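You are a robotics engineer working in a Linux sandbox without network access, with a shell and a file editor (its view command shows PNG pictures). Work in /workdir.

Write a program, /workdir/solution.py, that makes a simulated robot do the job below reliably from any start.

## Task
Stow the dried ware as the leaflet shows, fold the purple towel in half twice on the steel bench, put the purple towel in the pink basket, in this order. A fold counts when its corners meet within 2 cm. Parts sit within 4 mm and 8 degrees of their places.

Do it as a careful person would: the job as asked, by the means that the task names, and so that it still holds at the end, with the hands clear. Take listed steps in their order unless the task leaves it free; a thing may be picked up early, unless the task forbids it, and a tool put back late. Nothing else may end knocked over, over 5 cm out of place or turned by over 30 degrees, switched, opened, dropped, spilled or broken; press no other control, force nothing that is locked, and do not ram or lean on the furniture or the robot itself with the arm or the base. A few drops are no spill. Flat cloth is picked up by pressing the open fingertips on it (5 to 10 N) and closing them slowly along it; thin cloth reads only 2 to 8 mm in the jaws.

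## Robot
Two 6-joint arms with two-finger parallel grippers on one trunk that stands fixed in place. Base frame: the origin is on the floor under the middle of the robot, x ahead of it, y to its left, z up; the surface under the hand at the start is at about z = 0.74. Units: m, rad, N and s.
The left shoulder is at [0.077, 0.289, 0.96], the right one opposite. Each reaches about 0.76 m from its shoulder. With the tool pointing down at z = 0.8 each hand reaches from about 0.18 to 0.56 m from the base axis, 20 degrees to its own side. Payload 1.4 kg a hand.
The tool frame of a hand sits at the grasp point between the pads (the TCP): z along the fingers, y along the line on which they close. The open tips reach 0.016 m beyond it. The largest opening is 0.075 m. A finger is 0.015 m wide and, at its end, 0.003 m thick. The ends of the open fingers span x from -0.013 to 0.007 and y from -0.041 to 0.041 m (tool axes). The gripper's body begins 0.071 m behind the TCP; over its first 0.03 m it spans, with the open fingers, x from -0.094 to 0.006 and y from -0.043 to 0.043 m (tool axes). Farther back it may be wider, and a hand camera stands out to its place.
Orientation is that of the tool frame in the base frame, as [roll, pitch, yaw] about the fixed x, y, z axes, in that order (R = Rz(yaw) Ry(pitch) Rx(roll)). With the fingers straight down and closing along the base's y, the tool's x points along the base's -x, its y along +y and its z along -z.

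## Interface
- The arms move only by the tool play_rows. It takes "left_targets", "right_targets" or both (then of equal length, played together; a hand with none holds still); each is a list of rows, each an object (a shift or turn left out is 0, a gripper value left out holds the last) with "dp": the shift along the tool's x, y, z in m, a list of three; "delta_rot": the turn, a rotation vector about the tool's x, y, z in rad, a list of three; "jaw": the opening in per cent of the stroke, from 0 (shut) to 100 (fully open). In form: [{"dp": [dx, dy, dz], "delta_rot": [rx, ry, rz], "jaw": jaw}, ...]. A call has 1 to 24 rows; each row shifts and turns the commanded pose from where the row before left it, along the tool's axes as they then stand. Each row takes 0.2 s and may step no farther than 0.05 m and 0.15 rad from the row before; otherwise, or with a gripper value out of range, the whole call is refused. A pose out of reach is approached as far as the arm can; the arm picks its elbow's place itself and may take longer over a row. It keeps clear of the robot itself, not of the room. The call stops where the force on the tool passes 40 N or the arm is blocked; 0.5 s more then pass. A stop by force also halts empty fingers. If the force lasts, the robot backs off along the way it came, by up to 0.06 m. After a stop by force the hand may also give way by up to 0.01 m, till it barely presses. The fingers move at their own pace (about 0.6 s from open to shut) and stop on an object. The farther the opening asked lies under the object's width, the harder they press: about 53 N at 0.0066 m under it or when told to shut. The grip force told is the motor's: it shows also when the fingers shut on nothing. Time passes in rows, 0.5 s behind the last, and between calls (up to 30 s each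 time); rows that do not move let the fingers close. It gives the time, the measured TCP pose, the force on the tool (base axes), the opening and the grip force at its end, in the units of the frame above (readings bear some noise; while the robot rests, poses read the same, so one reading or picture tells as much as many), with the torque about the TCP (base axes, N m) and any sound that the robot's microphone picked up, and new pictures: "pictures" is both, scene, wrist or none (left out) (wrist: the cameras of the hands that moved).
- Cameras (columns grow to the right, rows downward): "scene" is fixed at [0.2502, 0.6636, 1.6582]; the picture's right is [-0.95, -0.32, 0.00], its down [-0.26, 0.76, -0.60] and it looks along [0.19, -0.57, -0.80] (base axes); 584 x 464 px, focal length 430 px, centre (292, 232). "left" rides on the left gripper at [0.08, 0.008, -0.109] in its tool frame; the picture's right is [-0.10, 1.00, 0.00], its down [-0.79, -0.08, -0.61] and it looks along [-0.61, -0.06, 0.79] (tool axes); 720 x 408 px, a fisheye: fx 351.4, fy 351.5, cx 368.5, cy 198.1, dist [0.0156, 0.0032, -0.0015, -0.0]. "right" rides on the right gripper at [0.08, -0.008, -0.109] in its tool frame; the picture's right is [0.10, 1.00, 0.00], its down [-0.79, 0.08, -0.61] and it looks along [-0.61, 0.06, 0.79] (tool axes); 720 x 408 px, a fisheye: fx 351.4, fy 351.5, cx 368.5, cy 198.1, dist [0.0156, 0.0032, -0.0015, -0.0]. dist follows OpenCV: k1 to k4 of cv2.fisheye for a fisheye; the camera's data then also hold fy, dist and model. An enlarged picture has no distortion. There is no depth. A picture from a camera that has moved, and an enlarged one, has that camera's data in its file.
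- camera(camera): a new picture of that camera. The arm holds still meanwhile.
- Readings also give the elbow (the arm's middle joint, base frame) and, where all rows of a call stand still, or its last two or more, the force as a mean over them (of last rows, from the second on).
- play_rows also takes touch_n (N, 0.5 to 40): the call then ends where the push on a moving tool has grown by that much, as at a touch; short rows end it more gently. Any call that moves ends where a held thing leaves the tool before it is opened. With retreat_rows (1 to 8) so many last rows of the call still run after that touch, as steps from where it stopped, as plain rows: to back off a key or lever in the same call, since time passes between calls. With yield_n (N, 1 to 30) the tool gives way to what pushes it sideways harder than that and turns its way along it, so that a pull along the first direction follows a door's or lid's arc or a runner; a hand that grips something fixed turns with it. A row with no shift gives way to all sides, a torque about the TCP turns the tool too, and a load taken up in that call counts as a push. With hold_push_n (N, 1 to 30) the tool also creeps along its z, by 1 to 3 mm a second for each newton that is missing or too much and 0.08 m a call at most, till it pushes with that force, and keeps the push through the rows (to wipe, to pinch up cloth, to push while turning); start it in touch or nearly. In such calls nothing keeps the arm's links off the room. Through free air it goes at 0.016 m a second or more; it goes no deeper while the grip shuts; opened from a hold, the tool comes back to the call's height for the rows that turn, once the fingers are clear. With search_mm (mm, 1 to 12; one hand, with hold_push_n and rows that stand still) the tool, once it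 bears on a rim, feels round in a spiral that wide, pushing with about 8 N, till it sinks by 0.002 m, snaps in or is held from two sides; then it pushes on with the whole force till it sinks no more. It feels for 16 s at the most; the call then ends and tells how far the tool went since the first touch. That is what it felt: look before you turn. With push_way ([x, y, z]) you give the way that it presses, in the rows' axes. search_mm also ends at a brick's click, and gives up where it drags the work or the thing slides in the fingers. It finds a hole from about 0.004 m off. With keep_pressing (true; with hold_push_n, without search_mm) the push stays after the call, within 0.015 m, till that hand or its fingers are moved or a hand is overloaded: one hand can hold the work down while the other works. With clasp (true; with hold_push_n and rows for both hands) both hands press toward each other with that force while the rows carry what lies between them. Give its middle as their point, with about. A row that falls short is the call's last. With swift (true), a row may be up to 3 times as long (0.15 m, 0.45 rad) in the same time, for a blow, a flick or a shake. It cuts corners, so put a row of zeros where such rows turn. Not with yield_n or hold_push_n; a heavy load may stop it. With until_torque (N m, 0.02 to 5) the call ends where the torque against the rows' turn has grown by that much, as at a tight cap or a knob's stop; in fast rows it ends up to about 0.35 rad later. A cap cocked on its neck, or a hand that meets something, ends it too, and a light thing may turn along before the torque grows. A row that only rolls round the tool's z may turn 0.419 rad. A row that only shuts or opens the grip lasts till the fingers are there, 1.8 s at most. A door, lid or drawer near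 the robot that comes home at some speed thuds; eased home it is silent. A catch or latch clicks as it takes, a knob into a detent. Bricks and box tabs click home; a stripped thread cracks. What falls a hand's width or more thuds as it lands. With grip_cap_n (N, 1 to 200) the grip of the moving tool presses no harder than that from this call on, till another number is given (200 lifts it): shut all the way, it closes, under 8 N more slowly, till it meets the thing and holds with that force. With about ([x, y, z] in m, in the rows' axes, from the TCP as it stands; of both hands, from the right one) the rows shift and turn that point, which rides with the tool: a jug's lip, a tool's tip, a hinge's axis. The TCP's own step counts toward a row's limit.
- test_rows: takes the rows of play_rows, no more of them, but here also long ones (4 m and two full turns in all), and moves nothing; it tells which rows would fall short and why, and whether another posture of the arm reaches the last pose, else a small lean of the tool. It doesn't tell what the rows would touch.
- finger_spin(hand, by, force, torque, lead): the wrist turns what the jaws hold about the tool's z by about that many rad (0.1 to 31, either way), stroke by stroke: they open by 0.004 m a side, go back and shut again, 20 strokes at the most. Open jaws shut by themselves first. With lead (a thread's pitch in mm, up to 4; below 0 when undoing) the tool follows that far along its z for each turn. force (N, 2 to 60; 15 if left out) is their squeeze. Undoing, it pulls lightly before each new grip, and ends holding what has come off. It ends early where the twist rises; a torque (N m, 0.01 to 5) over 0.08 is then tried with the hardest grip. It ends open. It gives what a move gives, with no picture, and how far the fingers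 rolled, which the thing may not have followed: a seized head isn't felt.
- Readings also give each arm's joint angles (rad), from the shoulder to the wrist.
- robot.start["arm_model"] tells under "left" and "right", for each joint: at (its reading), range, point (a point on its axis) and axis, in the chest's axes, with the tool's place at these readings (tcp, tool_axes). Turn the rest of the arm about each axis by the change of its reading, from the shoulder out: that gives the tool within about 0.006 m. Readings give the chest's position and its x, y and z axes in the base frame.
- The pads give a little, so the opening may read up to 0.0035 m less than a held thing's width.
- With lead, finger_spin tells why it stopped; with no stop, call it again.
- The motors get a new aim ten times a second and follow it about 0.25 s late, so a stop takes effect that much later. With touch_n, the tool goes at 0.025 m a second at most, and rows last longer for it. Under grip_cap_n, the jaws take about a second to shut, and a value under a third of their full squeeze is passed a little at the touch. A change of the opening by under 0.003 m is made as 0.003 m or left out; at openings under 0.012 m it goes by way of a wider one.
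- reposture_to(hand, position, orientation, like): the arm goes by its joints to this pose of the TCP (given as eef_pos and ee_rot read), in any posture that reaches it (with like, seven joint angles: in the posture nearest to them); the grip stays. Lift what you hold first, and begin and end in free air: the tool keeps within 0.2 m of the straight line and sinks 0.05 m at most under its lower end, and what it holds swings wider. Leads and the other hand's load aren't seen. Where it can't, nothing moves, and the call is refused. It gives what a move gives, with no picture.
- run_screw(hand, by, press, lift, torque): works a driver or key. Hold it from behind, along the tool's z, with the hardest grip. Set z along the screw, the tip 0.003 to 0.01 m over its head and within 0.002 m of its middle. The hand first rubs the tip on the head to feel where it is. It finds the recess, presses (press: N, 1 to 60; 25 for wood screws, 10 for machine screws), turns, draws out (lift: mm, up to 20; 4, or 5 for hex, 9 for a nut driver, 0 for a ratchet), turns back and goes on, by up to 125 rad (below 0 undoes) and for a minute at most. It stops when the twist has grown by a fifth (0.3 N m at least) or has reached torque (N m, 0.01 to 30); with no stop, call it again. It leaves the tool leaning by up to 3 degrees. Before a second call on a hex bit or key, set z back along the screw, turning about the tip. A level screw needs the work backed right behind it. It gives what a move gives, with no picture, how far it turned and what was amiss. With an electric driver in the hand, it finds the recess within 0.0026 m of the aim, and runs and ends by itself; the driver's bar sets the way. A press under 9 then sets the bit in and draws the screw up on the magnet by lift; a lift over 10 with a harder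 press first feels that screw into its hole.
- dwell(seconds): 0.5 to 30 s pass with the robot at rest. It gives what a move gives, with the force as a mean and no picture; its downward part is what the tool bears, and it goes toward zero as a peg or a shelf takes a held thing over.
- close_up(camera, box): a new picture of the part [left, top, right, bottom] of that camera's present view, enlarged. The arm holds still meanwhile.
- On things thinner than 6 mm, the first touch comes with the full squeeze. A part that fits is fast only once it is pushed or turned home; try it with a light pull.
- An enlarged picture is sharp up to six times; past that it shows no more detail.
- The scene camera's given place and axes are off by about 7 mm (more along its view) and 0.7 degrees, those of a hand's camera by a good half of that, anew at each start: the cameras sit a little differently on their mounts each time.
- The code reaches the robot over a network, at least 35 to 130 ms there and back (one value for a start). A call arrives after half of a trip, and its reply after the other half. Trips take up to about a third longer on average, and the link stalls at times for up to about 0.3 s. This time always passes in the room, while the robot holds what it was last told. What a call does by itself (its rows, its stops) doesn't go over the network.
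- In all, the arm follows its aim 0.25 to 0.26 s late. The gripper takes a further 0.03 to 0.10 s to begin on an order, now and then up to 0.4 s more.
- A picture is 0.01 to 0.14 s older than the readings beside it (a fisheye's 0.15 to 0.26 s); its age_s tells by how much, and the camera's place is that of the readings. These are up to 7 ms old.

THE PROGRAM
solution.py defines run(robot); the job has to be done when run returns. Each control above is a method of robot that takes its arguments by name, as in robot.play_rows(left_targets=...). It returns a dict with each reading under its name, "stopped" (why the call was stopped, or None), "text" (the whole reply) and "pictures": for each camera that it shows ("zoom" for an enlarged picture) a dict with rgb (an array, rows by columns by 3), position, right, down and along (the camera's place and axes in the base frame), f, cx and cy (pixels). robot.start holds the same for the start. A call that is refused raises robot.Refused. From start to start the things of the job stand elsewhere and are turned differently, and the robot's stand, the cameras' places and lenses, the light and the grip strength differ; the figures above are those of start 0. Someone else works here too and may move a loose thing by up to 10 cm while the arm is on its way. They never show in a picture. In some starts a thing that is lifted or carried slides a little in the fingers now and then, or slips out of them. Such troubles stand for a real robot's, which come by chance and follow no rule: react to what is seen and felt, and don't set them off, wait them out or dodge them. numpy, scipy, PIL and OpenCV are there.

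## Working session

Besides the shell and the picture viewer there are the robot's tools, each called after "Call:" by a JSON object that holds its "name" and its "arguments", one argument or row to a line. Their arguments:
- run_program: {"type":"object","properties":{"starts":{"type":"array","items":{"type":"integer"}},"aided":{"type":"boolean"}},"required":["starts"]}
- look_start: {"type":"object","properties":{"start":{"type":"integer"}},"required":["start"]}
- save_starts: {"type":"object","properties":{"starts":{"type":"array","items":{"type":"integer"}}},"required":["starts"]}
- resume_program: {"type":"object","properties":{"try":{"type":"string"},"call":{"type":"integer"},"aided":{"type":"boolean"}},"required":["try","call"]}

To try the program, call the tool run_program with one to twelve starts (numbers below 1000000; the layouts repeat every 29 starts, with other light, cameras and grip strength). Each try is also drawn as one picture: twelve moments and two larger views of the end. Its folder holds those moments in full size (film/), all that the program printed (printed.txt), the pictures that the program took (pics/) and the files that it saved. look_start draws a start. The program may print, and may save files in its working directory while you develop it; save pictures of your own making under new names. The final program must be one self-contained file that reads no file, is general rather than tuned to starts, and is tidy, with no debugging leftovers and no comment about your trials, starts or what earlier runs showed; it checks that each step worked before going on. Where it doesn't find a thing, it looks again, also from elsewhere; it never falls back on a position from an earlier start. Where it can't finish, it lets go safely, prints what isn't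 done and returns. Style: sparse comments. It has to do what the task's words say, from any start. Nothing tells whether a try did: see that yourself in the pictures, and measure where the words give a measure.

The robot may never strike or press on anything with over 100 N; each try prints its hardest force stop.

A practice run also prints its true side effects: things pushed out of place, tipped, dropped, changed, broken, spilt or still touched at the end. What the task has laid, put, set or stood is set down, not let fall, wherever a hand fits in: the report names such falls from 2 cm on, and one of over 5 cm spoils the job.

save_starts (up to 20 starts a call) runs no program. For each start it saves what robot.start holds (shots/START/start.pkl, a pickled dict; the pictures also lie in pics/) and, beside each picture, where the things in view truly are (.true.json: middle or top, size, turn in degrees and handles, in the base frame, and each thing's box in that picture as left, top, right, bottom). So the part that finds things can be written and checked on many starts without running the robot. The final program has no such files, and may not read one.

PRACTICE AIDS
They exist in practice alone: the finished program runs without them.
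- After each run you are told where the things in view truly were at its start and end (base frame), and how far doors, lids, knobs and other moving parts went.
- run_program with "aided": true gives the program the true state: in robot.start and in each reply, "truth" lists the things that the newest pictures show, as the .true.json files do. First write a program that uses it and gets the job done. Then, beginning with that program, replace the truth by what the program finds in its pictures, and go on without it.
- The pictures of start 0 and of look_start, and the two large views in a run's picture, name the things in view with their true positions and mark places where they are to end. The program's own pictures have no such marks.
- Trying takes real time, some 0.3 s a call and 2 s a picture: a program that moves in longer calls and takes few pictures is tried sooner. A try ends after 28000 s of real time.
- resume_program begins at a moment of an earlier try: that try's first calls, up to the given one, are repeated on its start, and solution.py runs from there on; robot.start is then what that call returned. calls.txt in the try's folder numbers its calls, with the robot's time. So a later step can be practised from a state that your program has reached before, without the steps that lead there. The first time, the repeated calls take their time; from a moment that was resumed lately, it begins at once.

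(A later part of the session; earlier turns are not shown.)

Call:
{"name": "run_program", "arguments": {
  "starts": [0,1,2,4,6,9],
  "aided": true
}}

```text
start 0: the program crashed; ended at 42 s after 23 calls; force stops 0; side effects: ware towel is still touched; picture: runs/018_start0/film.png
truly, at the start (base frame, m): ware stand middle [0.595, -0.131, 0.881], turned -90.0 degrees; large nesting basin middle [0.422, -0.582, 0.773], turned -90.0 degrees; small nesting basin middle [0.265, -0.445, 0.77], turned -90.0 degrees; blue-rimmed rice bowl middle [0.35, 0.26, 0.771], turned -90.0 degrees; blue-rimmed rice bowl middle [0.239, 0.361, 0.771], turned -90.0 degrees; blue-rimmed rice bowl middle [0.239, 0.159, 0.771], turned -90.0 degrees; blue-rimmed rice bowl middle [0.461, 0.361, 0.771], turned -90.0 degrees; blue-rimmed rice bowl middle [0.461, 0.159, 0.771], turned -90.0 degrees; blue-rimmed rice bowl middle [0.24, -0.618, 0.771], turned -90.0 degrees; short ladle middle [0.579, -0.52, 0.753], turned -90.0 degrees; short ladle middle [0.635, -0.56, 0.753], turned 90.0 degrees; short ladle middle [0.691, -0.52, 0.753], turned -90.0 degrees; purple towel middle [0.312, -0.138, 0.755], its own corners [[0.365, -0.178, 0.741], [0.337, -0.082, 0.741], [0.228, -0.046, 0.742], [0.27, -0.294, 0.745]], 45% lying open; steel bench top [0.57, -0.33, 0.74], turned -90.0 degrees; ware basket top [0.621, 0.234, 0.744], turned -90.0 degrees; blue draining tray middle [0.35, -0.52, 0.745], turned -90.0 degrees
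truly, at the end (base frame, m): ware stand middle [0.595, -0.131, 0.881], turned -90.0 degrees; large nesting basin middle [0.422, -0.582, 0.773], turned -90.0 degrees; small nesting basin middle [0.265, -0.445, 0.77], turned -90.0 degrees; blue-rimmed rice bowl middle [0.35, 0.26, 0.771], turned -90.0 degrees; blue-rimmed rice bowl middle [0.239, 0.361, 0.771], turned -90.0 degrees; blue-rimmed rice bowl middle [0.239, 0.159, 0.771], turned -90.0 degrees; blue-rimmed rice bowl middle [0.461, 0.361, 0.771], turned -90.0 degrees; blue-rimmed rice bowl middle [0.461, 0.159, 0.771], turned -90.0 degrees; blue-rimmed rice bowl middle [0.24, -0.618, 0.771], turned -90.0 degrees; short ladle middle [0.579, -0.52, 0.753], turned -90.0 degrees; short ladle middle [0.635, -0.56, 0.753], turned 90.0 degrees; short ladle middle [0.691, -0.52, 0.753], turned -90.0 degrees; purple towel middle [0.312, -0.137, 0.755], its own corners [[0.365, -0.178, 0.741], [0.337, -0.082, 0.741], [0.225, -0.044, 0.741], [0.272, -0.292, 0.741]], 44% lying open; steel bench top [0.57, -0.33, 0.74], turned -90.0 degrees; ware basket top [0.621, 0.234, 0.744], turned -90.0 degrees; blue draining tray middle [0.35, -0.52, 0.745], turned -90.0 degrees
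Traceback (most recent call last):
  File "solution.py", line 1894, in run
    pinch({a:P[a][:2] for a in P}); zoom('pinched')
    ~~~~~^^^^^^^^^^^^^^^^^^^^^^^^^
  File "solution.py", line 1882, in pinch
    b.play({a:[{}]*3+[{'jaw':j} for j in np.linspace(GAP/.075*100,0,9)[1:]]+[{}] for a in P},hold_push_n=6)
    ~~~~~~^^^^^^^^^^^^^^^^^^^^^^^^^^^^^^^^^^^^^^^^^^^^^^^^^^^^^^^^^^^^^^^^^^^^^^^^^^^^^^^^^^^^^^^^^^^^^^^^^
  File "solution.py", line 317, in play
    raise Again(stopped)
<run_path>.Again: stopped in row 9 (right hand): the held thing left the tool; the commanded pose is now the measured one

start 1: the program crashed; ended at 44 s after 24 calls; force stops 0; side effects: ware towel is still touched; picture: runs/018_start1/film.png
truly, at the start (base frame, m): ware stand middle [0.645, -0.081, 0.881], turned -90.0 degrees; large nesting basin middle [0.472, -0.532, 0.773], turned -90.0 degrees; small nesting basin middle [0.315, -0.395, 0.77], turned -90.0 degrees; blue-rimmed rice bowl middle [0.4, 0.31, 0.771], turned -90.0 degrees; blue-rimmed rice bowl middle [0.289, 0.411, 0.771], turned -90.0 degrees; blue-rimmed rice bowl middle [0.289, 0.209, 0.771], turned -90.0 degrees; blue-rimmed rice bowl middle [0.511, 0.411, 0.771], turned -90.0 degrees; blue-rimmed rice bowl middle [0.511, 0.209, 0.771], turned -90.0 degrees; blue-rimmed rice bowl middle [0.29, -0.568, 0.771], turned -90.0 degrees; short ladle middle [0.629, -0.47, 0.753], turned -90.0 degrees; short ladle middle [0.685, -0.51, 0.753], turned 90.0 degrees; short ladle middle [0.741, -0.47, 0.753], turned -90.0 degrees; purple towel middle [0.362, -0.088, 0.755], its own corners [[0.415, -0.128, 0.741], [0.387, -0.032, 0.741], [0.278, 0.004, 0.742], [0.32, -0.244, 0.745]], 45% lying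 open; steel bench top [0.62, -0.28, 0.74], turned -90.0 degrees; ware basket top [0.685, 0.272, 0.744], turned -93.0 degrees; blue draining tray middle [0.4, -0.47, 0.745], turned -90.0 degrees
truly, at the end (base frame, m): ware stand middle [0.645, -0.081, 0.881], turned -90.0 degrees; large nesting basin middle [0.472, -0.532, 0.773], turned -90.0 degrees; small nesting basin middle [0.315, -0.395, 0.77], turned -90.0 degrees; blue-rimmed rice bowl middle [0.4, 0.31, 0.771], turned -90.0 degrees; blue-rimmed rice bowl middle [0.289, 0.411, 0.771], turned -90.0 degrees; blue-rimmed rice bowl middle [0.289, 0.209, 0.771], turned -90.0 degrees; blue-rimmed rice bowl middle [0.511, 0.411, 0.771], turned -90.0 degrees; blue-rimmed rice bowl middle [0.511, 0.209, 0.771], turned -90.0 degrees; blue-rimmed rice bowl middle [0.29, -0.568, 0.771], turned -90.0 degrees; short ladle middle [0.629, -0.47, 0.753], turned -90.0 degrees; short ladle middle [0.685, -0.51, 0.753], turned 90.0 degrees; short ladle middle [0.741, -0.47, 0.753], turned -90.0 degrees; purple towel middle [0.362, -0.088, 0.755], its own corners [[0.414, -0.129, 0.741], [0.387, -0.032, 0.741], [0.281, 0.007, 0.741], [0.32, -0.233, 0.741]], 44% lying open; steel bench top [0.62, -0.28, 0.74], turned -90.0 degrees; ware basket top [0.685, 0.272, 0.744], turned -93.0 degrees; blue draining tray middle [0.4, -0.47, 0.745], turned -90.0 degrees
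Traceback (most recent call last):
  File "solution.py", line 1894, in run
    pinch({a:P[a][:2] for a in P}); zoom('pinched')
    ~~~~~^^^^^^^^^^^^^^^^^^^^^^^^^
  File "solution.py", line 1882, in pinch
    b.play({a:[{}]*3+[{'jaw':j} for j in np.linspace(GAP/.075*100,0,9)[1:]]+[{}] for a in P},hold_push_n=6)
    ~~~~~~^^^^^^^^^^^^^^^^^^^^^^^^^^^^^^^^^^^^^^^^^^^^^^^^^^^^^^^^^^^^^^^^^^^^^^^^^^^^^^^^^^^^^^^^^^^^^^^^^
  File "solution.py", line 317, in play
    raise Again(stopped)
<run_path>.Again: stopped in row 10 (right hand): the held thing left the tool; the commanded pose is now the measured one

start 2: the program crashed; ended at 37 s after 23 calls; force stops 0; side effects: ware towel is still touched; picture: runs/018_start2/film.png
truly, at the start (base frame, m): ware stand middle [0.595, -0.08, 0.881], turned -90.0 degrees; large nesting basin middle [0.422, -0.532, 0.773], turned -90.0 degrees; small nesting basin middle [0.265, -0.395, 0.77], turned -90.0 degrees; blue-rimmed rice bowl middle [0.35, 0.31, 0.771], turned -90.0 degrees; blue-rimmed rice bowl middle [0.239, 0.411, 0.771], turned -90.0 degrees; blue-rimmed rice bowl middle [0.239, 0.209, 0.771], turned -90.0 degrees; blue-rimmed rice bowl middle [0.461, 0.411, 0.771], turned -90.0 degrees; blue-rimmed rice bowl middle [0.461, 0.209, 0.771], turned -90.0 degrees; blue-rimmed rice bowl middle [0.24, -0.568, 0.771], turned -90.0 degrees; short ladle middle [0.593, -0.46, 0.753], turned -91.0 degrees; short ladle middle [0.649, -0.502, 0.753], turned 89.0 degrees; short ladle middle [0.705, -0.462, 0.753], turned -91.0 degrees; purple towel middle [0.312, -0.087, 0.755], its own corners [[0.365, -0.127, 0.741], [0.337, -0.032, 0.741], [0.228, 0.004, 0.742], [0.27, -0.244, 0.745]], 45%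 lying open; steel bench top [0.57, -0.28, 0.74], turned -90.0 degrees; ware basket top [0.621, 0.284, 0.744], turned -90.0 degrees; blue draining tray middle [0.35, -0.47, 0.745], turned -90.0 degrees
truly, at the end (base frame, m): ware stand middle [0.595, -0.08, 0.881], turned -90.0 degrees; large nesting basin middle [0.422, -0.532, 0.773], turned -90.0 degrees; small nesting basin middle [0.265, -0.395, 0.77], turned -90.0 degrees; blue-rimmed rice bowl middle [0.35, 0.31, 0.771], turned -90.0 degrees; blue-rimmed rice bowl middle [0.239, 0.411, 0.771], turned -90.0 degrees; blue-rimmed rice bowl middle [0.239, 0.209, 0.771], turned -90.0 degrees; blue-rimmed rice bowl middle [0.461, 0.411, 0.771], turned -90.0 degrees; blue-rimmed rice bowl middle [0.461, 0.209, 0.771], turned -90.0 degrees; blue-rimmed rice bowl middle [0.24, -0.568, 0.771], turned -90.0 degrees; short ladle middle [0.593, -0.46, 0.753], turned -91.0 degrees; short ladle middle [0.649, -0.502, 0.753], turned 89.0 degrees; short ladle middle [0.705, -0.462, 0.753], turned -91.0 degrees; purple towel middle [0.313, -0.087, 0.755], its own corners [[0.366, -0.129, 0.741], [0.338, -0.032, 0.741], [0.236, 0.005, 0.741], [0.263, -0.238, 0.742]], 43% lying open; steel bench top [0.57, -0.28, 0.74], turned -90.0 degrees; ware basket top [0.621, 0.284, 0.744], turned -90.0 degrees; blue draining tray middle [0.35, -0.47, 0.745], turned -90.0 degrees
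Traceback (most recent call last):
  File "solution.py", line 1894, in run
    pinch({a:P[a][:2] for a in P}); zoom('pinched')
    ~~~~~^^^^^^^^^^^^^^^^^^^^^^^^^
  File "solution.py", line 1882, in pinch
    b.play({a:[{}]*3+[{'jaw':j} for j in np.linspace(GAP/.075*100,0,9)[1:]]+[{}] for a in P},hold_push_n=6)
    ~~~~~~^^^^^^^^^^^^^^^^^^^^^^^^^^^^^^^^^^^^^^^^^^^^^^^^^^^^^^^^^^^^^^^^^^^^^^^^^^^^^^^^^^^^^^^^^^^^^^^^^
  File "solution.py", line 317, in play
    raise Again(stopped)
<run_path>.Again: stopped in row 8 (right hand): the held thing left the tool; the commanded pose is now the measured one

start 4: the program crashed; ended at 34 s after 20 calls; force stops 0; side effects: none; picture: runs/018_start4/film.png
truly, at the start (base frame, m): ware stand middle [0.595, -0.181, 0.881], turned -90.0 degrees; large nesting basin middle [0.422, -0.632, 0.773], turned -90.0 degrees; small nesting basin middle [0.265, -0.495, 0.77], turned -90.0 degrees; blue-rimmed rice bowl middle [0.35, 0.21, 0.771], turned -90.0 degrees; blue-rimmed rice bowl middle [0.239, 0.311, 0.771], turned -90.0 degrees; blue-rimmed rice bowl middle [0.239, 0.109, 0.771], turned -90.0 degrees; blue-rimmed rice bowl middle [0.461, 0.311, 0.771], turned -90.0 degrees; blue-rimmed rice bowl middle [0.461, 0.109, 0.771], turned -90.0 degrees; blue-rimmed rice bowl middle [0.24, -0.668, 0.771], turned -90.0 degrees; short ladle middle [0.579, -0.57, 0.753], turned -90.0 degrees; short ladle middle [0.635, -0.61, 0.753], turned 90.0 degrees; short ladle middle [0.691, -0.57, 0.753], turned -90.0 degrees; purple towel middle [0.312, -0.188, 0.755], its own corners [[0.365, -0.228, 0.741], [0.337, -0.132, 0.741], [0.228, -0.096, 0.742], [0.27, -0.344, 0.745]], 45% lying open; steel bench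 top [0.57, -0.38, 0.74], turned -90.0 degrees; ware basket top [0.642, 0.174, 0.744], turned -92.0 degrees; blue draining tray middle [0.35, -0.57, 0.745], turned -90.0 degrees
truly, at the end (base frame, m): ware stand middle [0.595, -0.181, 0.881], turned -90.0 degrees; large nesting basin middle [0.422, -0.632, 0.773], turned -90.0 degrees; small nesting basin middle [0.265, -0.495, 0.77], turned -90.0 degrees; blue-rimmed rice bowl middle [0.35, 0.21, 0.771], turned -90.0 degrees; blue-rimmed rice bowl middle [0.239, 0.311, 0.771], turned -90.0 degrees; blue-rimmed rice bowl middle [0.239, 0.109, 0.771], turned -90.0 degrees; blue-rimmed rice bowl middle [0.461, 0.311, 0.771], turned -90.0 degrees; blue-rimmed rice bowl middle [0.461, 0.109, 0.771], turned -90.0 degrees; blue-rimmed rice bowl middle [0.24, -0.668, 0.771], turned -90.0 degrees; short ladle middle [0.579, -0.57, 0.753], turned -90.0 degrees; short ladle middle [0.635, -0.61, 0.753], turned 90.0 degrees; short ladle middle [0.691, -0.57, 0.753], turned -90.0 degrees; purple towel middle [0.312, -0.188, 0.755], its own corners [[0.365, -0.228, 0.741], [0.337, -0.132, 0.741], [0.228, -0.096, 0.742], [0.27, -0.344, 0.745]], 45% lying open; steel bench top [0.57, -0.38, 0.74], turned -90.0 degrees; ware basket top [0.642, 0.174, 0.744], turned -92.0 degrees; blue draining tray middle [0.35, -0.57, 0.745], turned -90.0 degrees
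Traceback (most recent call last):
  File "solution.py", line 1894, in run
    pinch({a:P[a][:2] for a in P}); zoom('pinched')
    ~~~~~^^^^^^^^^^^^^^^^^^^^^^^^^
  File "solution.py", line 1878, in pinch
    b.move({a:[tips(p+.06*UP,R_),tips(p+.012*UP,R_)] for a,(p,R_) in P.items()},jaw=GAP,rest=1)
    ~~~~~~^^^^^^^^^^^^^^^^^^^^^^^^^^^^^^^^^^^^^^^^^^^^^^^^^^^^^^^^^^^^^^^^^^^^^^^^^^^^^^^^^^^^^
  File "solution.py", line 345, in move
    return self.play(rows, **options)
           ~~~~~~~~~^^^^^^^^^^^^^^^^^
  File "solution.py", line 317, in play
    raise Again(stopped)
<run_path>.Again: out of reach

start 6: the program crashed; ended at 70 s after 36 calls; force stops 0; side effects: none; picture: runs/018_start6/film.png
truly, at the start (base frame, m): ware stand middle [0.645, -0.031, 0.881], turned -90.0 degrees; large nesting basin middle [0.472, -0.482, 0.773], turned -90.0 degrees; small nesting basin middle [0.315, -0.345, 0.77], turned -90.0 degrees; blue-rimmed rice bowl middle [0.4, 0.36, 0.771], turned -90.0 degrees; blue-rimmed rice bowl middle [0.289, 0.461, 0.771], turned -90.0 degrees; blue-rimmed rice bowl middle [0.289, 0.259, 0.771], turned -90.0 degrees; blue-rimmed rice bowl middle [0.511, 0.461, 0.771], turned -90.0 degrees; blue-rimmed rice bowl middle [0.511, 0.259, 0.771], turned -90.0 degrees; blue-rimmed rice bowl middle [0.29, -0.518, 0.771], turned -90.0 degrees; short ladle middle [0.648, -0.424, 0.753], turned -87.0 degrees; short ladle middle [0.706, -0.461, 0.753], turned 93.0 degrees; short ladle middle [0.76, -0.417, 0.753], turned -87.0 degrees; purple towel middle [0.362, -0.038, 0.755], its own corners [[0.415, -0.078, 0.741], [0.387, 0.018, 0.741], [0.278, 0.054, 0.742], [0.32, -0.194, 0.745]], 45% lying open; steel bench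 top [0.62, -0.23, 0.74], turned -90.0 degrees; ware basket top [0.689, 0.322, 0.744], turned -91.0 degrees; blue draining tray middle [0.4, 0.36, 0.745], turned -90.0 degrees
truly, at the end (base frame, m): ware stand middle [0.645, -0.031, 0.881], turned -90.0 degrees; large nesting basin middle [0.472, -0.482, 0.773], turned -90.0 degrees; small nesting basin middle [0.315, -0.345, 0.77], turned -90.0 degrees; blue-rimmed rice bowl middle [0.4, 0.36, 0.771], turned -90.0 degrees; blue-rimmed rice bowl middle [0.289, 0.461, 0.771], turned -90.0 degrees; blue-rimmed rice bowl middle [0.289, 0.259, 0.771], turned -90.0 degrees; blue-rimmed rice bowl middle [0.511, 0.461, 0.771], turned -90.0 degrees; blue-rimmed rice bowl middle [0.511, 0.259, 0.771], turned -90.0 degrees; blue-rimmed rice bowl middle [0.29, -0.518, 0.771], turned -90.0 degrees; short ladle middle [0.648, -0.424, 0.753], turned -87.0 degrees; short ladle middle [0.706, -0.461, 0.753], turned 93.0 degrees; short ladle middle [0.76, -0.417, 0.753], turned -87.0 degrees; purple towel middle [0.359, -0.023, 0.742], its own corners [[0.484, -0.174, 0.742], [0.504, 0.101, 0.744], [0.231, 0.125, 0.741], [0.21, -0.152, 0.744]], 100% lying open; steel bench top [0.62, -0.23, 0.74], turned -90.0 degrees; ware basket top [0.689, 0.322, 0.744], turned -91.0 degrees; blue draining tray middle [0.4, 0.36, 0.745], turned -90.0 degrees
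Traceback (most recent call last):
  File "solution.py", line 1905, in run
    pinch({a:P[a][:2] for a in P}); zoom('pinched')
    ~~~~~^^^^^^^^^^^^^^^^^^^^^^^^^
  File "solution.py", line 1878, in pinch
    b.move({a:[tips(p+.06*UP,R_),tips(p+.012*UP,R_)] for a,(p,R_) in P.items()},jaw=GAP,rest=1)
    ~~~~~~^^^^^^^^^^^^^^^^^^^^^^^^^^^^^^^^^^^^^^^^^^^^^^^^^^^^^^^^^^^^^^^^^^^^^^^^^^^^^^^^^^^^^
  File "solution.py", line 345, in move
    return self.play(rows, **options)
           ~~~~~~~~~^^^^^^^^^^^^^^^^^
  File "solution.py", line 317, in play
    raise Again(stopped)
<run_path>.Again: out of reach

start 9: the program crashed; ended at 97 s after 45 calls; force stops 0; side effects: none; picture: runs/018_start9/film.png
truly, at the start (base frame, m): ware stand middle [0.645, -0.13, 0.881], turned -90.0 degrees; large nesting basin middle [0.472, -0.582, 0.773], turned -90.0 degrees; small nesting basin middle [0.315, -0.445, 0.77], turned -90.0 degrees; blue-rimmed rice bowl middle [0.4, 0.26, 0.771], turned -90.0 degrees; blue-rimmed rice bowl middle [0.289, 0.361, 0.771], turned -90.0 degrees; blue-rimmed rice bowl middle [0.289, 0.159, 0.771], turned -90.0 degrees; blue-rimmed rice bowl middle [0.511, 0.361, 0.771], turned -90.0 degrees; blue-rimmed rice bowl middle [0.511, 0.159, 0.771], turned -90.0 degrees; blue-rimmed rice bowl middle [0.29, -0.618, 0.771], turned -90.0 degrees; short ladle middle [0.629, -0.519, 0.753], turned -90.0 degrees; short ladle middle [0.685, -0.56, 0.753], turned 90.0 degrees; short ladle middle [0.741, -0.519, 0.753], turned -90.0 degrees; purple towel middle [0.362, -0.137, 0.755], its own corners [[0.415, -0.177, 0.741], [0.387, -0.081, 0.741], [0.278, -0.046, 0.742], [0.32, -0.294, 0.745]], 45% lying open; steel bench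 top [0.62, -0.33, 0.74], turned -90.0 degrees; ware basket top [0.671, 0.234, 0.744], turned -90.0 degrees; blue draining tray middle [0.4, 0.26, 0.745], turned -90.0 degrees
truly, at the end (base frame, m): ware stand middle [0.645, -0.13, 0.881], turned -90.0 degrees; large nesting basin middle [0.472, -0.582, 0.773], turned -90.0 degrees; small nesting basin middle [0.315, -0.445, 0.77], turned -90.0 degrees; blue-rimmed rice bowl middle [0.4, 0.26, 0.771], turned -90.0 degrees; blue-rimmed rice bowl middle [0.289, 0.361, 0.771], turned -90.0 degrees; blue-rimmed rice bowl middle [0.289, 0.159, 0.771], turned -90.0 degrees; blue-rimmed rice bowl middle [0.511, 0.361, 0.771], turned -90.0 degrees; blue-rimmed rice bowl middle [0.511, 0.159, 0.771], turned -90.0 degrees; blue-rimmed rice bowl middle [0.29, -0.618, 0.771], turned -90.0 degrees; short ladle middle [0.629, -0.519, 0.753], turned -90.0 degrees; short ladle middle [0.685, -0.56, 0.753], turned 90.0 degrees; short ladle middle [0.741, -0.519, 0.753], turned -90.0 degrees; purple towel middle [0.354, -0.136, 0.755], its own corners [[0.412, -0.178, 0.741], [0.388, -0.081, 0.741], [0.261, -0.041, 0.742], [0.307, -0.292, 0.745]], 47% lying open; steel bench top [0.62, -0.33, 0.74], turned -90.0 degrees; ware basket top [0.671, 0.234, 0.744], turned -90.0 degrees; blue draining tray middle [0.4, -0.52, 0.745], turned -90.0 degrees
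Traceback (most recent call last):
  File "solution.py", line 1918, in run
    fold(P,{L:c[1]-back*way-.012*side,R:c[0]-back*way+.012*side},way,.01)
    ~~~~^^^^^^^^^^^^^^^^^^^^^^^^^^^^^^^^^^^^^^^^^^^^^^^^^^^^^^^^^^^^^^^^^
  File "solution.py", line 1912, in fold
    b.move(W,step=.02,rest=1)
    ~~~~~~^^^^^^^^^^^^^^^^^^^
  File "solution.py", line 345, in move
    return self.play(rows, **options)
           ~~~~~~~~~^^^^^^^^^^^^^^^^^
  File "solution.py", line 317, in play
    raise Again(stopped)
<run_path>.Again: out of reach
```

```bash
cd /workdir && ls && wc -l src/*.py e*.py && cat e3.py && cat src/dev.py
```

```text
__pycache__
basin_cases.pkl
basin_views.pkl
cal1.py
cal2.py
cal3.py
cal4.py
cals.pkl
e.py
e1.py
e2.py
e3.py
kin.py
lad.py
ladle.npy
mk.sh
mont.py
off.py
pics
runs
shots
solution.py
src
start0
t1.py
t10.py
t11.py
t11b.py
t12.py
t13.py
t14.py
t15.py
t16.py
t17.py
t18.py
t19.py
t2.py
t20.py
t21.py
t22.py
t23.py
t24.py
t25.py
t3.py
t4.py
t5.py
t6.py
t7.py
t8.py
t9.py
v
v009_0.pkl
v009_1.pkl
v009_21.pkl
v009_3.pkl
var
   176 src/a_core.py
   191 src/b_arm.py
   427 src/c_sight.py
   240 src/d_room.py
    90 src/dev.py
   400 src/e_ware.py
   334 src/f_ladles.py
    55 src/x0.py
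    16 e.py
    17 e1.py
     9 e2.py
    74 e3.py
  2029 total
SIDE=.26
def tips(p,R): return p-TIP*R[:,2],R
def lean_for(arm,points,forward,flip=np.eye(3)):
    return next((l for l in range(0,50,5) if all(arm.spare(*tips(p,flip@tool(forward,l)))>.08 for p in points)),45)
def run(robot):
  robot=Tape(robot); V=variant('e3a'); log('variant',V,os.getcwd())
  INSET,GAP,FLIP,DIAG=[(.005,.025,30,0),(-.005,.03,30,0),(.005,.025,0,0),(.008,.022,30,45),(.003,.016,30,0),(-.004,.02,0,0)][V]
  try:
    b=Robot(robot); L,R=b.arms; room=Room(b); room.survey(); job=Job(room); S=room.stand.p-(0,.1242,0)
    for c in robot.calls: towel(c[2],room)
    x0,y0=S[0]-.265,float(np.clip(0,S[1]-.07,S[1]+.07)); mid=vec(x0,y0,BENCH); shots=[]
    def zoom(tag,z=.78,w=.5): return tlog(tag,szoom(robot,at(mid,z),w),room)
    def over(tag,at_=None):
        m=mid if at_ is None else at_
        b.move({a:[(at(a.p,max(a.p[2],.84)),None),a.leaned(vec(m[0]-.07,m[1]+.17*a.sign,.95),tool(-30*a.sign,-8),.1)] for a in b.arms},jaw=OPEN,rest=3)
        for a in b.arms:
            v=room.look(a); shots.append(dict(tag=tag,data=v.data,p=v.p,R=v.R,zoom=1,hand=v.hand,gap=v.gap,truth=towel(robot.last,room)[0]))
        return zoom(tag)
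    def pinch(P):
        b.move({a:[tips(p+.06*UP,R_),tips(p+.012*UP,R_)] for a,(p,R_) in P.items()},jaw=GAP,rest=1)
        for a,(p,R_) in P.items(): b.trim(a,*tips(p+.012*UP,R_),.0015,1)
        b.move({a:[(a.goal()[0]-.014*UP,None)] for a in P},step=.005,rest=1)
        log('   down',[(((a.p+TIP*a.R[:,2]-p)*1e3).round(1),a.force) for a,(p,_) in P.items()])
        b.play({a:[{}]*3+[{'jaw':j} for j in np.linspace(GAP/.075*100,0,9)[1:]]+[{}] for a in P},hold_push_n=6)
        log('   shut',[(((a.p+TIP*a.R[:,2]-p)*1e3).round(1),a.force,a.gap,b.reply[a.side+'_grip_force']) for a,(p,_) in P.items()])
        b.move({a:[(a.p+.02*UP,None)] for a in P},step=.01)
    def corner_pose(a,c,inward,along,others=()):
        d=unit(inward*np.cos(np.radians(DIAG))+along*np.sin(np.radians(DIAG)))
        p=at(c,BENCH+.002)+(INSET+GAP/2)*d+(0 if DIAG else .012)*along
        f=min((bearing(d)+90,bearing(d)-90),key=lambda f:abs(wrap(f-a.azimuth(p))))
        return p,tool(f,lean_for(a,[p],f)),f
    c=over('start',vec(x0,S[1],BENCH))
    # spread
    eL,eR=heading(-12),heading(12)
    P={L:corner_pose(L,c[2],heading(-5),heading(-95)),R:corner_pose(R,c[3],heading(32),heading(120))}
    pinch({a:P[a][:2] for a in P}); zoom('pinched')
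    half=SIDE/2-.012-.003
    def both(x,z,flip,h=half,y=y0): return {a:a.leaned(*tips(vec(x,y+h*a.sign,z),about((0,1,0),-flip)@tool(-90*a.sign,10)),.06) for a in b.arms}
    def path(pts,**k): W=[both(*w) for w in pts]; b.move({a:[w[a] for w in W] for a in b.arms},**k)
    path([(x0-.06,.86,10,half-.005,S[1]/2+y0/2),(x0+.03,1.02,25),(x0+.125,1.015,30)],step=.025,rest=2); zoom('hang',.88,.6)
    path([(x0+.10,.94,30),(x0+.03,.85,30),(x0-.05,.79,FLIP),(x0-.11,.752,FLIP/2),(x0-.125,.748,FLIP/3)],step=.02,rest=1); zoom('laid')
    b.grip(b.arms,.025,3); b.move({a:[(a.goal()[0]+vec(-.012,0,.03),None)] for a in b.arms},step=.012)
    c=over('spread')
    # fold 1
    way=unit(at(c[0]+c[1]-c[2]-c[3],0)); 
    P={L:corner_pose(L,c[2],unit(at(c[1]-c[2],0)),unit(at(c[3]-c[2],0))),R:corner_pose(R,c[3],unit(at(c[0]-c[3],0)),unit(at(c[2]-c[3],0)))}
    pinch({a:P[a][:2] for a in P}); zoom('pinched')
    def fold(P,T,way,z):
        axis=np.cross(UP,way); W={a:[] for a in P}
        for a,(p,R_,f) in P.items():
            for t in (.1,.25,.5,.75,.9,1):
                q=p+(T[a]-p)*t; q[2]=BENCH+z*t+.085*np.sin(np.pi*t)**.8
                W[a].append(a.leaned(*tips(q,about(axis,FLIP*t)@tool(f,10)),.06))
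        b.move(W,step=.02,rest=1)
        for a in P: b.trim(a,*W[a][-1],.002,1)
        zoom('over')
        b.grip(list(P),.025,3); zoom('opened')
        b.move({a:[(a.goal()[0]+.02*way+.006*UP,None),(a.goal()[0]+.03*way+.04*UP,None)] for a in P},step=.01)
    side=unit(at(c[1]-c[0],0)); back=(INSET+GAP)*(.7 if DIAG else 1)-.004
    fold(P,{L:c[1]-back*way-.012*side,R:c[0]-back*way+.012*side},way,.01)
    c=over('fold1'); log('   gaps',dist(c[2],c[1]),dist(c[3],c[0]))
    # fold 2, one hand
    far=(c[0]+c[3])/2,(c[1]+c[2])/2; way2=unit(at(far[1]-far[0],0)); e0,e1=[at(f,BENCH+.004)-.063*way for f in far]
    p=e0+(INSET+GAP/2)*way2; f=bearing(way2)-90
    P={R:(p,tool(f,lean_for(R,[p],f)),f)}; job.park(L)
    pinch({a:P[a][:2] for a in P}); zoom('pinched')
    fold(P,{R:e1-(INSET+GAP-.004)*way2},way2,.018)
    c=over('fold2'); log('   gaps',[round(dist(c[i],c[j]),3) for i in range(4) for j in range(i)])
    p=e1-(INSET+GAP/2+.003)*way2; p[2]=BENCH+.006; job.park(R)
    pinch({L:(p,tool(f,lean_for(L,[p],f)))}); zoom('pinched')
    b.move({L:[L.leaned(*tips(at(p-.05*way2,.9),tool(f,15)),.06)]},step=.02,rest=2); zoom('lifted',.82)
    b.move({L:[L.leaned(*tips(at(q,z),tool(f,15)),.06) for q,z in ((p-.12*way2,.88),(p-.09*way2,.81),(p,.755))]},step=.02,rest=1)
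    b.grip([L],.03,3); b.shift(L,.04*UP,step=.012); c=over('relaid'); log('   gaps',[round(dist(c[i],c[j]),3) for i in range(4) for j in range(i)])
  finally: robot.save(); pickle.dump(shots,open('shots.pkl','wb'))

import pickle, os, time
np.set_printoptions(precision=4,suppress=True,linewidth=200)
LOGF=open('log.txt','w')
def log(*a):
    print(*a,file=LOGF,flush=True)
def state(b,tag='',arms=None):
    for a in arms or b.arms:
        p,R=a.pose; g=a.goal()
        log('%6.1f'%b.reply['time_s'],tag,a.side[0],p,'err',np.round((p-g[0])*1000,1),np.round(np.degrees(turn_of(R@g[1].T)),1),'F',a.force,'gap',a.gap,b.reply[a.side+'_grip_force'],b.reply['stopped'] or '')
def things(rep,name): return [t for t in rep.get('truth',[]) if name in t['name']]
class Tape:
    "records every call, so that a run can be replayed offline"
    def __init__(s,robot): s.r=robot; s.start=robot.start; s.calls=[]; s.Refused=robot.Refused; s.truth={}
    def __getattr__(s,name):
        def f(**k):
            r=getattr(s.r,name)(**k); s.calls.append((name,k,dict(r,pictures={c:dict(p,rgb=None) for c,p in r.get('pictures',{}).items()}))); s.last=r
            if r.get('stopped'): log('   STOP',name,r['stopped'])
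            return r
        return f
    def save(s): pickle.dump((s.start,s.calls),open('tape.pkl','wb'))
def szoom(robot,P,w):
    c=Camera(robot.start['pictures']['scene'])
    u,v=c.project(P); w=w*c.f[0]/np.linalg.norm(P-c.p); h=w*464/584
    u=np.clip(u,w/2,584-w/2); v=np.clip(v,h/2,464-h/2)
    return robot.close_up(camera='scene',box=[int(u-w/2),int(v-h/2),int(u+w/2),int(v+h/2)])
def wzoom(room,view,P,w):
    u,v=view.project(P); h=min(w,400); u=np.clip(u,w/2,720-w/2); v=np.clip(v,h/2,408-h/2)
    return View(room.robot.close_up(camera=view.arm.side,box=[int(u-w/2),int(v-h/2),int(u+w/2),int(v+h/2)])['pictures']['zoom'],view.arm)
def report(room):
    for a in room.body.arms:
        log(a.side,'off',np.degrees(a.x[:6]).round(2),'foot',(a.x[6:9]*1e3).round(1),np.degrees(a.x[9:11]).round(2),'mount',(a.x[11:14]*1e3).round(1),np.degrees(a.x[14:17]).round(2),'sag',np.degrees(a.x[17:]).round(2))
    log(' '.join(v.arm.side[0]+':'+''.join(t.kind.name[0] for t in v.marks) for v in room.views))
    log([(t.kind.name,*np.round(t.p[:2]*1e3).astype(int).tolist()) for t in room.things])
STANDXY=[]
def tr(rep,kind,near):
    for t in things(rep,'stand'): STANDXY[:]=[vec(*t['centre'][:2],.74)+(0,.1247,0)]
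    T=things(rep,{'bowl':'bowl','small basin':'small nest','large basin':'large nest'}[kind.name])
    if T and STANDXY:
        T=sorted(T,key=lambda t:np.linalg.norm(vec(*t['centre'])-near-(0,0,.2)) if dist(t['centre'],near)<.12 else 9)[:1]
        log('   TRUE',[(np.round((vec(*t['centre'])-STANDXY[0])*1e3,1).tolist(),t['tilt']) for t in T])

def tru(rep,last=2):
    for t in things(rep,'stand'): STANDXY[:]=[vec(*t['centre'][:2],.74)+(0,.1247,0)]
    T=[t for t in rep.get('truth',[]) if ('bowl' in t['name'] or 'basin' in t['name']) and STANDXY and dist(t['centre'],STANDXY[0])<.03]
    T.sort(key=lambda t:t['centre'][2]+(-.02 if 'large' in t['name'] else -.01 if 'small' in t['name'] else 0))
    return ' '.join('%s(%.0f %.0f %.0f|%d)'%(t['name'][0].upper(),*((vec(*t['centre'])-STANDXY[0])*1e3-(0,0,t['size'][2]*500)),t['tilt']) for t in T[-last:])
def checkpoint(name,robot,obj):
    room=obj if isinstance(obj,Room) else obj.room; r=room.robot
    room.robot=room.body.robot=room.body.left.robot=room.body.right.robot=None
    for v in room.views: v.shed()
    import types,sys
    class P(pickle.Pickler):
        def persistent_id(s,o):
            if isinstance(o,(type,Kind)):
                for k,v in G.items():
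                    if v is o: return k
    P(open(name+'.ck','wb')).dump(obj); log('checkpoint',name,len(robot.calls))
    room.robot=room.body.robot=room.body.left.robot=room.body.right.robot=r
def restore(path,robot):
    class U(pickle.Unpickler):
        def persistent_load(s,k): return G[k]
    obj=U(open(path,'rb')).load(); room=obj if isinstance(obj,Room) else obj.room
    room.robot=room.body.robot=room.body.left.robot=room.body.right.robot=robot
    return obj
G=globals()
def lnear(rep,p):
    T=things(rep,'ladle'); return min(T,key=lambda t:np.linalg.norm(vec(*t['centre'])-p)) if T else None
def ltru(rep,p):
    t=lnear(rep,p); return t and '(%.0f %.0f %.0f) yaw %d tilt %d'%(*(vec(*t['centre'])*1e3),t['yaw'],t['tilt'])
LCENTRE=vec(.09,0,.009)
def lerr(rep,l):
    t=lnear(rep,l.point(*LCENTRE))
    return t and 'err%s yaw %d/%d tilt %d/%.0f'%(((l.point(*LCENTRE)-t['centre'])*1e3).round(0),t['yaw'],bearing(l.R[:,0]),t['tilt'],np.degrees(np.arccos((l.R@CUP_AXES)[2,2])))
def htru(rep):
    for t in things(rep,'stand'): STANDXY[:]=[vec(*t['centre'][:2],.74)+(0,.1247,0)]
    return ' '.join('(%.0f %.0f %.0f|%d,%d)'%(*((vec(*t['centre'])-STANDXY[0])*1e3),t['yaw'],t['tilt']) for t in things(rep,'ladle') if t['centre'][2]>.82)
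def variant(tag):
    i=0
    while True:
        try: os.mkdir('/workdir/var/%s_%d'%(tag,i)); return i
        except FileExistsError: i+=1
def towel(rep,room):
    for t in things(rep,'stand'): STANDXY[:]=[vec(*t['centre'][:2],.74)+(0,.1242,0)]
    T=things(rep,'towel')
    if T: return np.array(T[0]['own_corners'])+at(room.stand.p-STANDXY[0],0),T[0]
    return None,None
def tlog(tag,rep,room):
    c,t=towel(rep,room)
    log('%6.1f'%room.body.reply['time_s'],tag,t and (np.round((c-(0,0,.74))*1e3).astype(int).tolist(),'open',t['lies_open'],'top',round(t['top_z']-.74,3),{k:v for k,v in t.items() if k not in('name','centre','corners','top_z','own_corners','lies_open','box')}),[a.gap for a in room.body.arms]); return c
```

```bash
cd /workdir && for s in 0 1 2 4 6 9; do echo "== $s"; cut -c1-260 runs/018_start$s/log.txt | tail -25; done
```

```text
== 0
variant 5 /workdir/runs/018_start0
  31.4 start ([[358, -176, 1], [330, -80, 1], [221, -44, 2], [263, -292, 5]], 'open', 0.45, 'top', 0.054, {}) [0.0749, 0.0749]
   down [(array([ 0.5, -1. ,  0.8]), array([-0.2, -0.3,  8.2])), (array([-1.5,  0.7,  0.7]), array([-0.2, -3.8, 24.4]))]
   STOP play_rows stopped in row 9 (right hand): the held thing left the tool; the commanded pose is now the measured one
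== 1
variant 3 /workdir/runs/018_start1
  29.4 start ([[402, -126, 1], [374, -30, 1], [265, 6, 2], [307, -242, 5]], 'open', 0.45, 'top', 0.054, {}) [0.0749, 0.0749]
   down [(array([0.9, 2.1, 0.9]), array([-3.4,  2. , 14. ])), (array([-2.1, -0.2,  2. ]), array([-0.1, -1.7, 17. ]))]
   STOP play_rows stopped in row 10 (right hand): the held thing left the tool; the commanded pose is now the measured one
== 2
variant 2 /workdir/runs/018_start2
  26.4 start ([[372, -125, 1], [344, -30, 1], [235, 6, 2], [277, -242, 5]], 'open', 0.45, 'top', 0.054, {}) [0.075, 0.075]
   down [(array([0.3, 0.2, 1.7]), array([-1.4,  2.1,  8.4])), (array([1. , 0.9, 0.8]), array([ 1.2, -3. , 19.6]))]
   STOP play_rows stopped in row 8 (right hand): the held thing left the tool; the commanded pose is now the measured one
== 4
variant 0 /workdir/runs/018_start4
  29.1 start ([[361, -221, 1], [333, -125, 1], [224, -89, 2], [266, -337, 5]], 'open', 0.45, 'top', 0.054, {}) [0.0751, 0.0751]
== 6
variant 1 /workdir/runs/018_start6
  31.0 start ([[406, -78, 1], [378, 18, 1], [269, 54, 2], [311, -194, 5]], 'open', 0.45, 'top', 0.054, {}) [0.0749, 0.0749]
   down [(array([0.4, 1.3, 1.2]), array([ 1.3, -1.7, 11.6])), (array([-1. ,  2.4,  1.2]), array([-1.7, -2. , 14.5]))]
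   shut [(array([0.2, 1.5, 2. ]), array([ 1.6, -1.9,  7.9]), 0.0026, 23.5), (array([1.7, 5.5, 1.9]), array([ 0.7, -1.5,  9.5]), 0.0021, 30.3)]
  46.5 pinched ([[403, -84, 1], [382, 16, 1], [278, 55, 15], [313, -178, 34]], 'open', 0.42, 'top', 0.054, {}) [0.0026, 0.0021]
  55.0 hang ([[588, -46, 43], [449, 114, 29], [493, 123, 266], [485, -115, 281]], 'open', 0.16, 'top', 0.281, {}) [0.0026, 0.0018]
  59.9 laid ([[500, -130, 47], [496, 124, 4], [248, 124, 1], [251, -117, 20]], 'open', 0.86, 'top', 0.047, {}) [0.0023, 0.0018]
  66.0 spread ([[475, -174, 2], [495, 101, 4], [222, 125, 1], [201, -152, 4]], 'open', 1.0, 'top', 0.007, {}) [0.0749, 0.0749]
== 9
variant 4 /workdir/runs/018_start9
  29.0 start ([[406, -178, 1], [378, -82, 1], [269, -47, 2], [311, -295, 5]], 'open', 0.45, 'top', 0.054, {}) [0.0752, 0.0752]
   down [(array([-0.1, -0.4,  1.7]), array([-0.7,  1.9,  9.1])), (array([-0.8,  0.4,  1.5]), array([-0.8, -1.4, 13.1]))]
   shut [(array([1.2, 1.8, 1.7]), array([-0.2, -1. ,  7.7]), 0.0016, 0.0), (array([-1.8,  2.5,  2. ]), array([ 0.5, -1.6,  7.1]), 0.0012, 0.0)]
  49.3 pinched ([[406, -179, 1], [378, -82, 1], [269, -44, 2], [308, -296, 5]], 'open', 0.45, 'top', 0.054, {}) [0.0, 0.0]
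  58.0 hang ([[406, -179, 1], [378, -82, 1], [269, -44, 2], [308, -296, 5]], 'open', 0.45, 'top', 0.054, {}) [0.0, 0.0]
  63.0 laid ([[406, -179, 1], [378, -82, 1], [266, -44, 2], [306, -295, 6]], 'open', 0.46, 'top', 0.055, {}) [0.0, 0.0]
  69.7 spread ([[403, -179, 1], [379, -82, 1], [251, -45, 2], [299, -295, 5]], 'open', 0.47, 'top', 0.053, {}) [0.0744, 0.0744]
   down [(array([ 0. , -0.3,  1.8]), array([-2.2,  1.6, 10. ])), (array([-1.8,  0.6,  1. ]), array([ 0.5, -2.3, 19.9]))]
   shut [(array([1.1, 1.7, 2.5]), array([ 0.4, -2.5,  8.1]), 0.0016, 0.1), (array([-2.1,  2.4,  2. ]), array([ 1.6, -1. ,  7.8]), 0.0012, 0.1)]
  94.5 pinched ([[403, -179, 1], [379, -82, 1], [252, -42, 2], [298, -293, 5]], 'open', 0.47, 'top', 0.053, {}) [0.0, 0.0]
```

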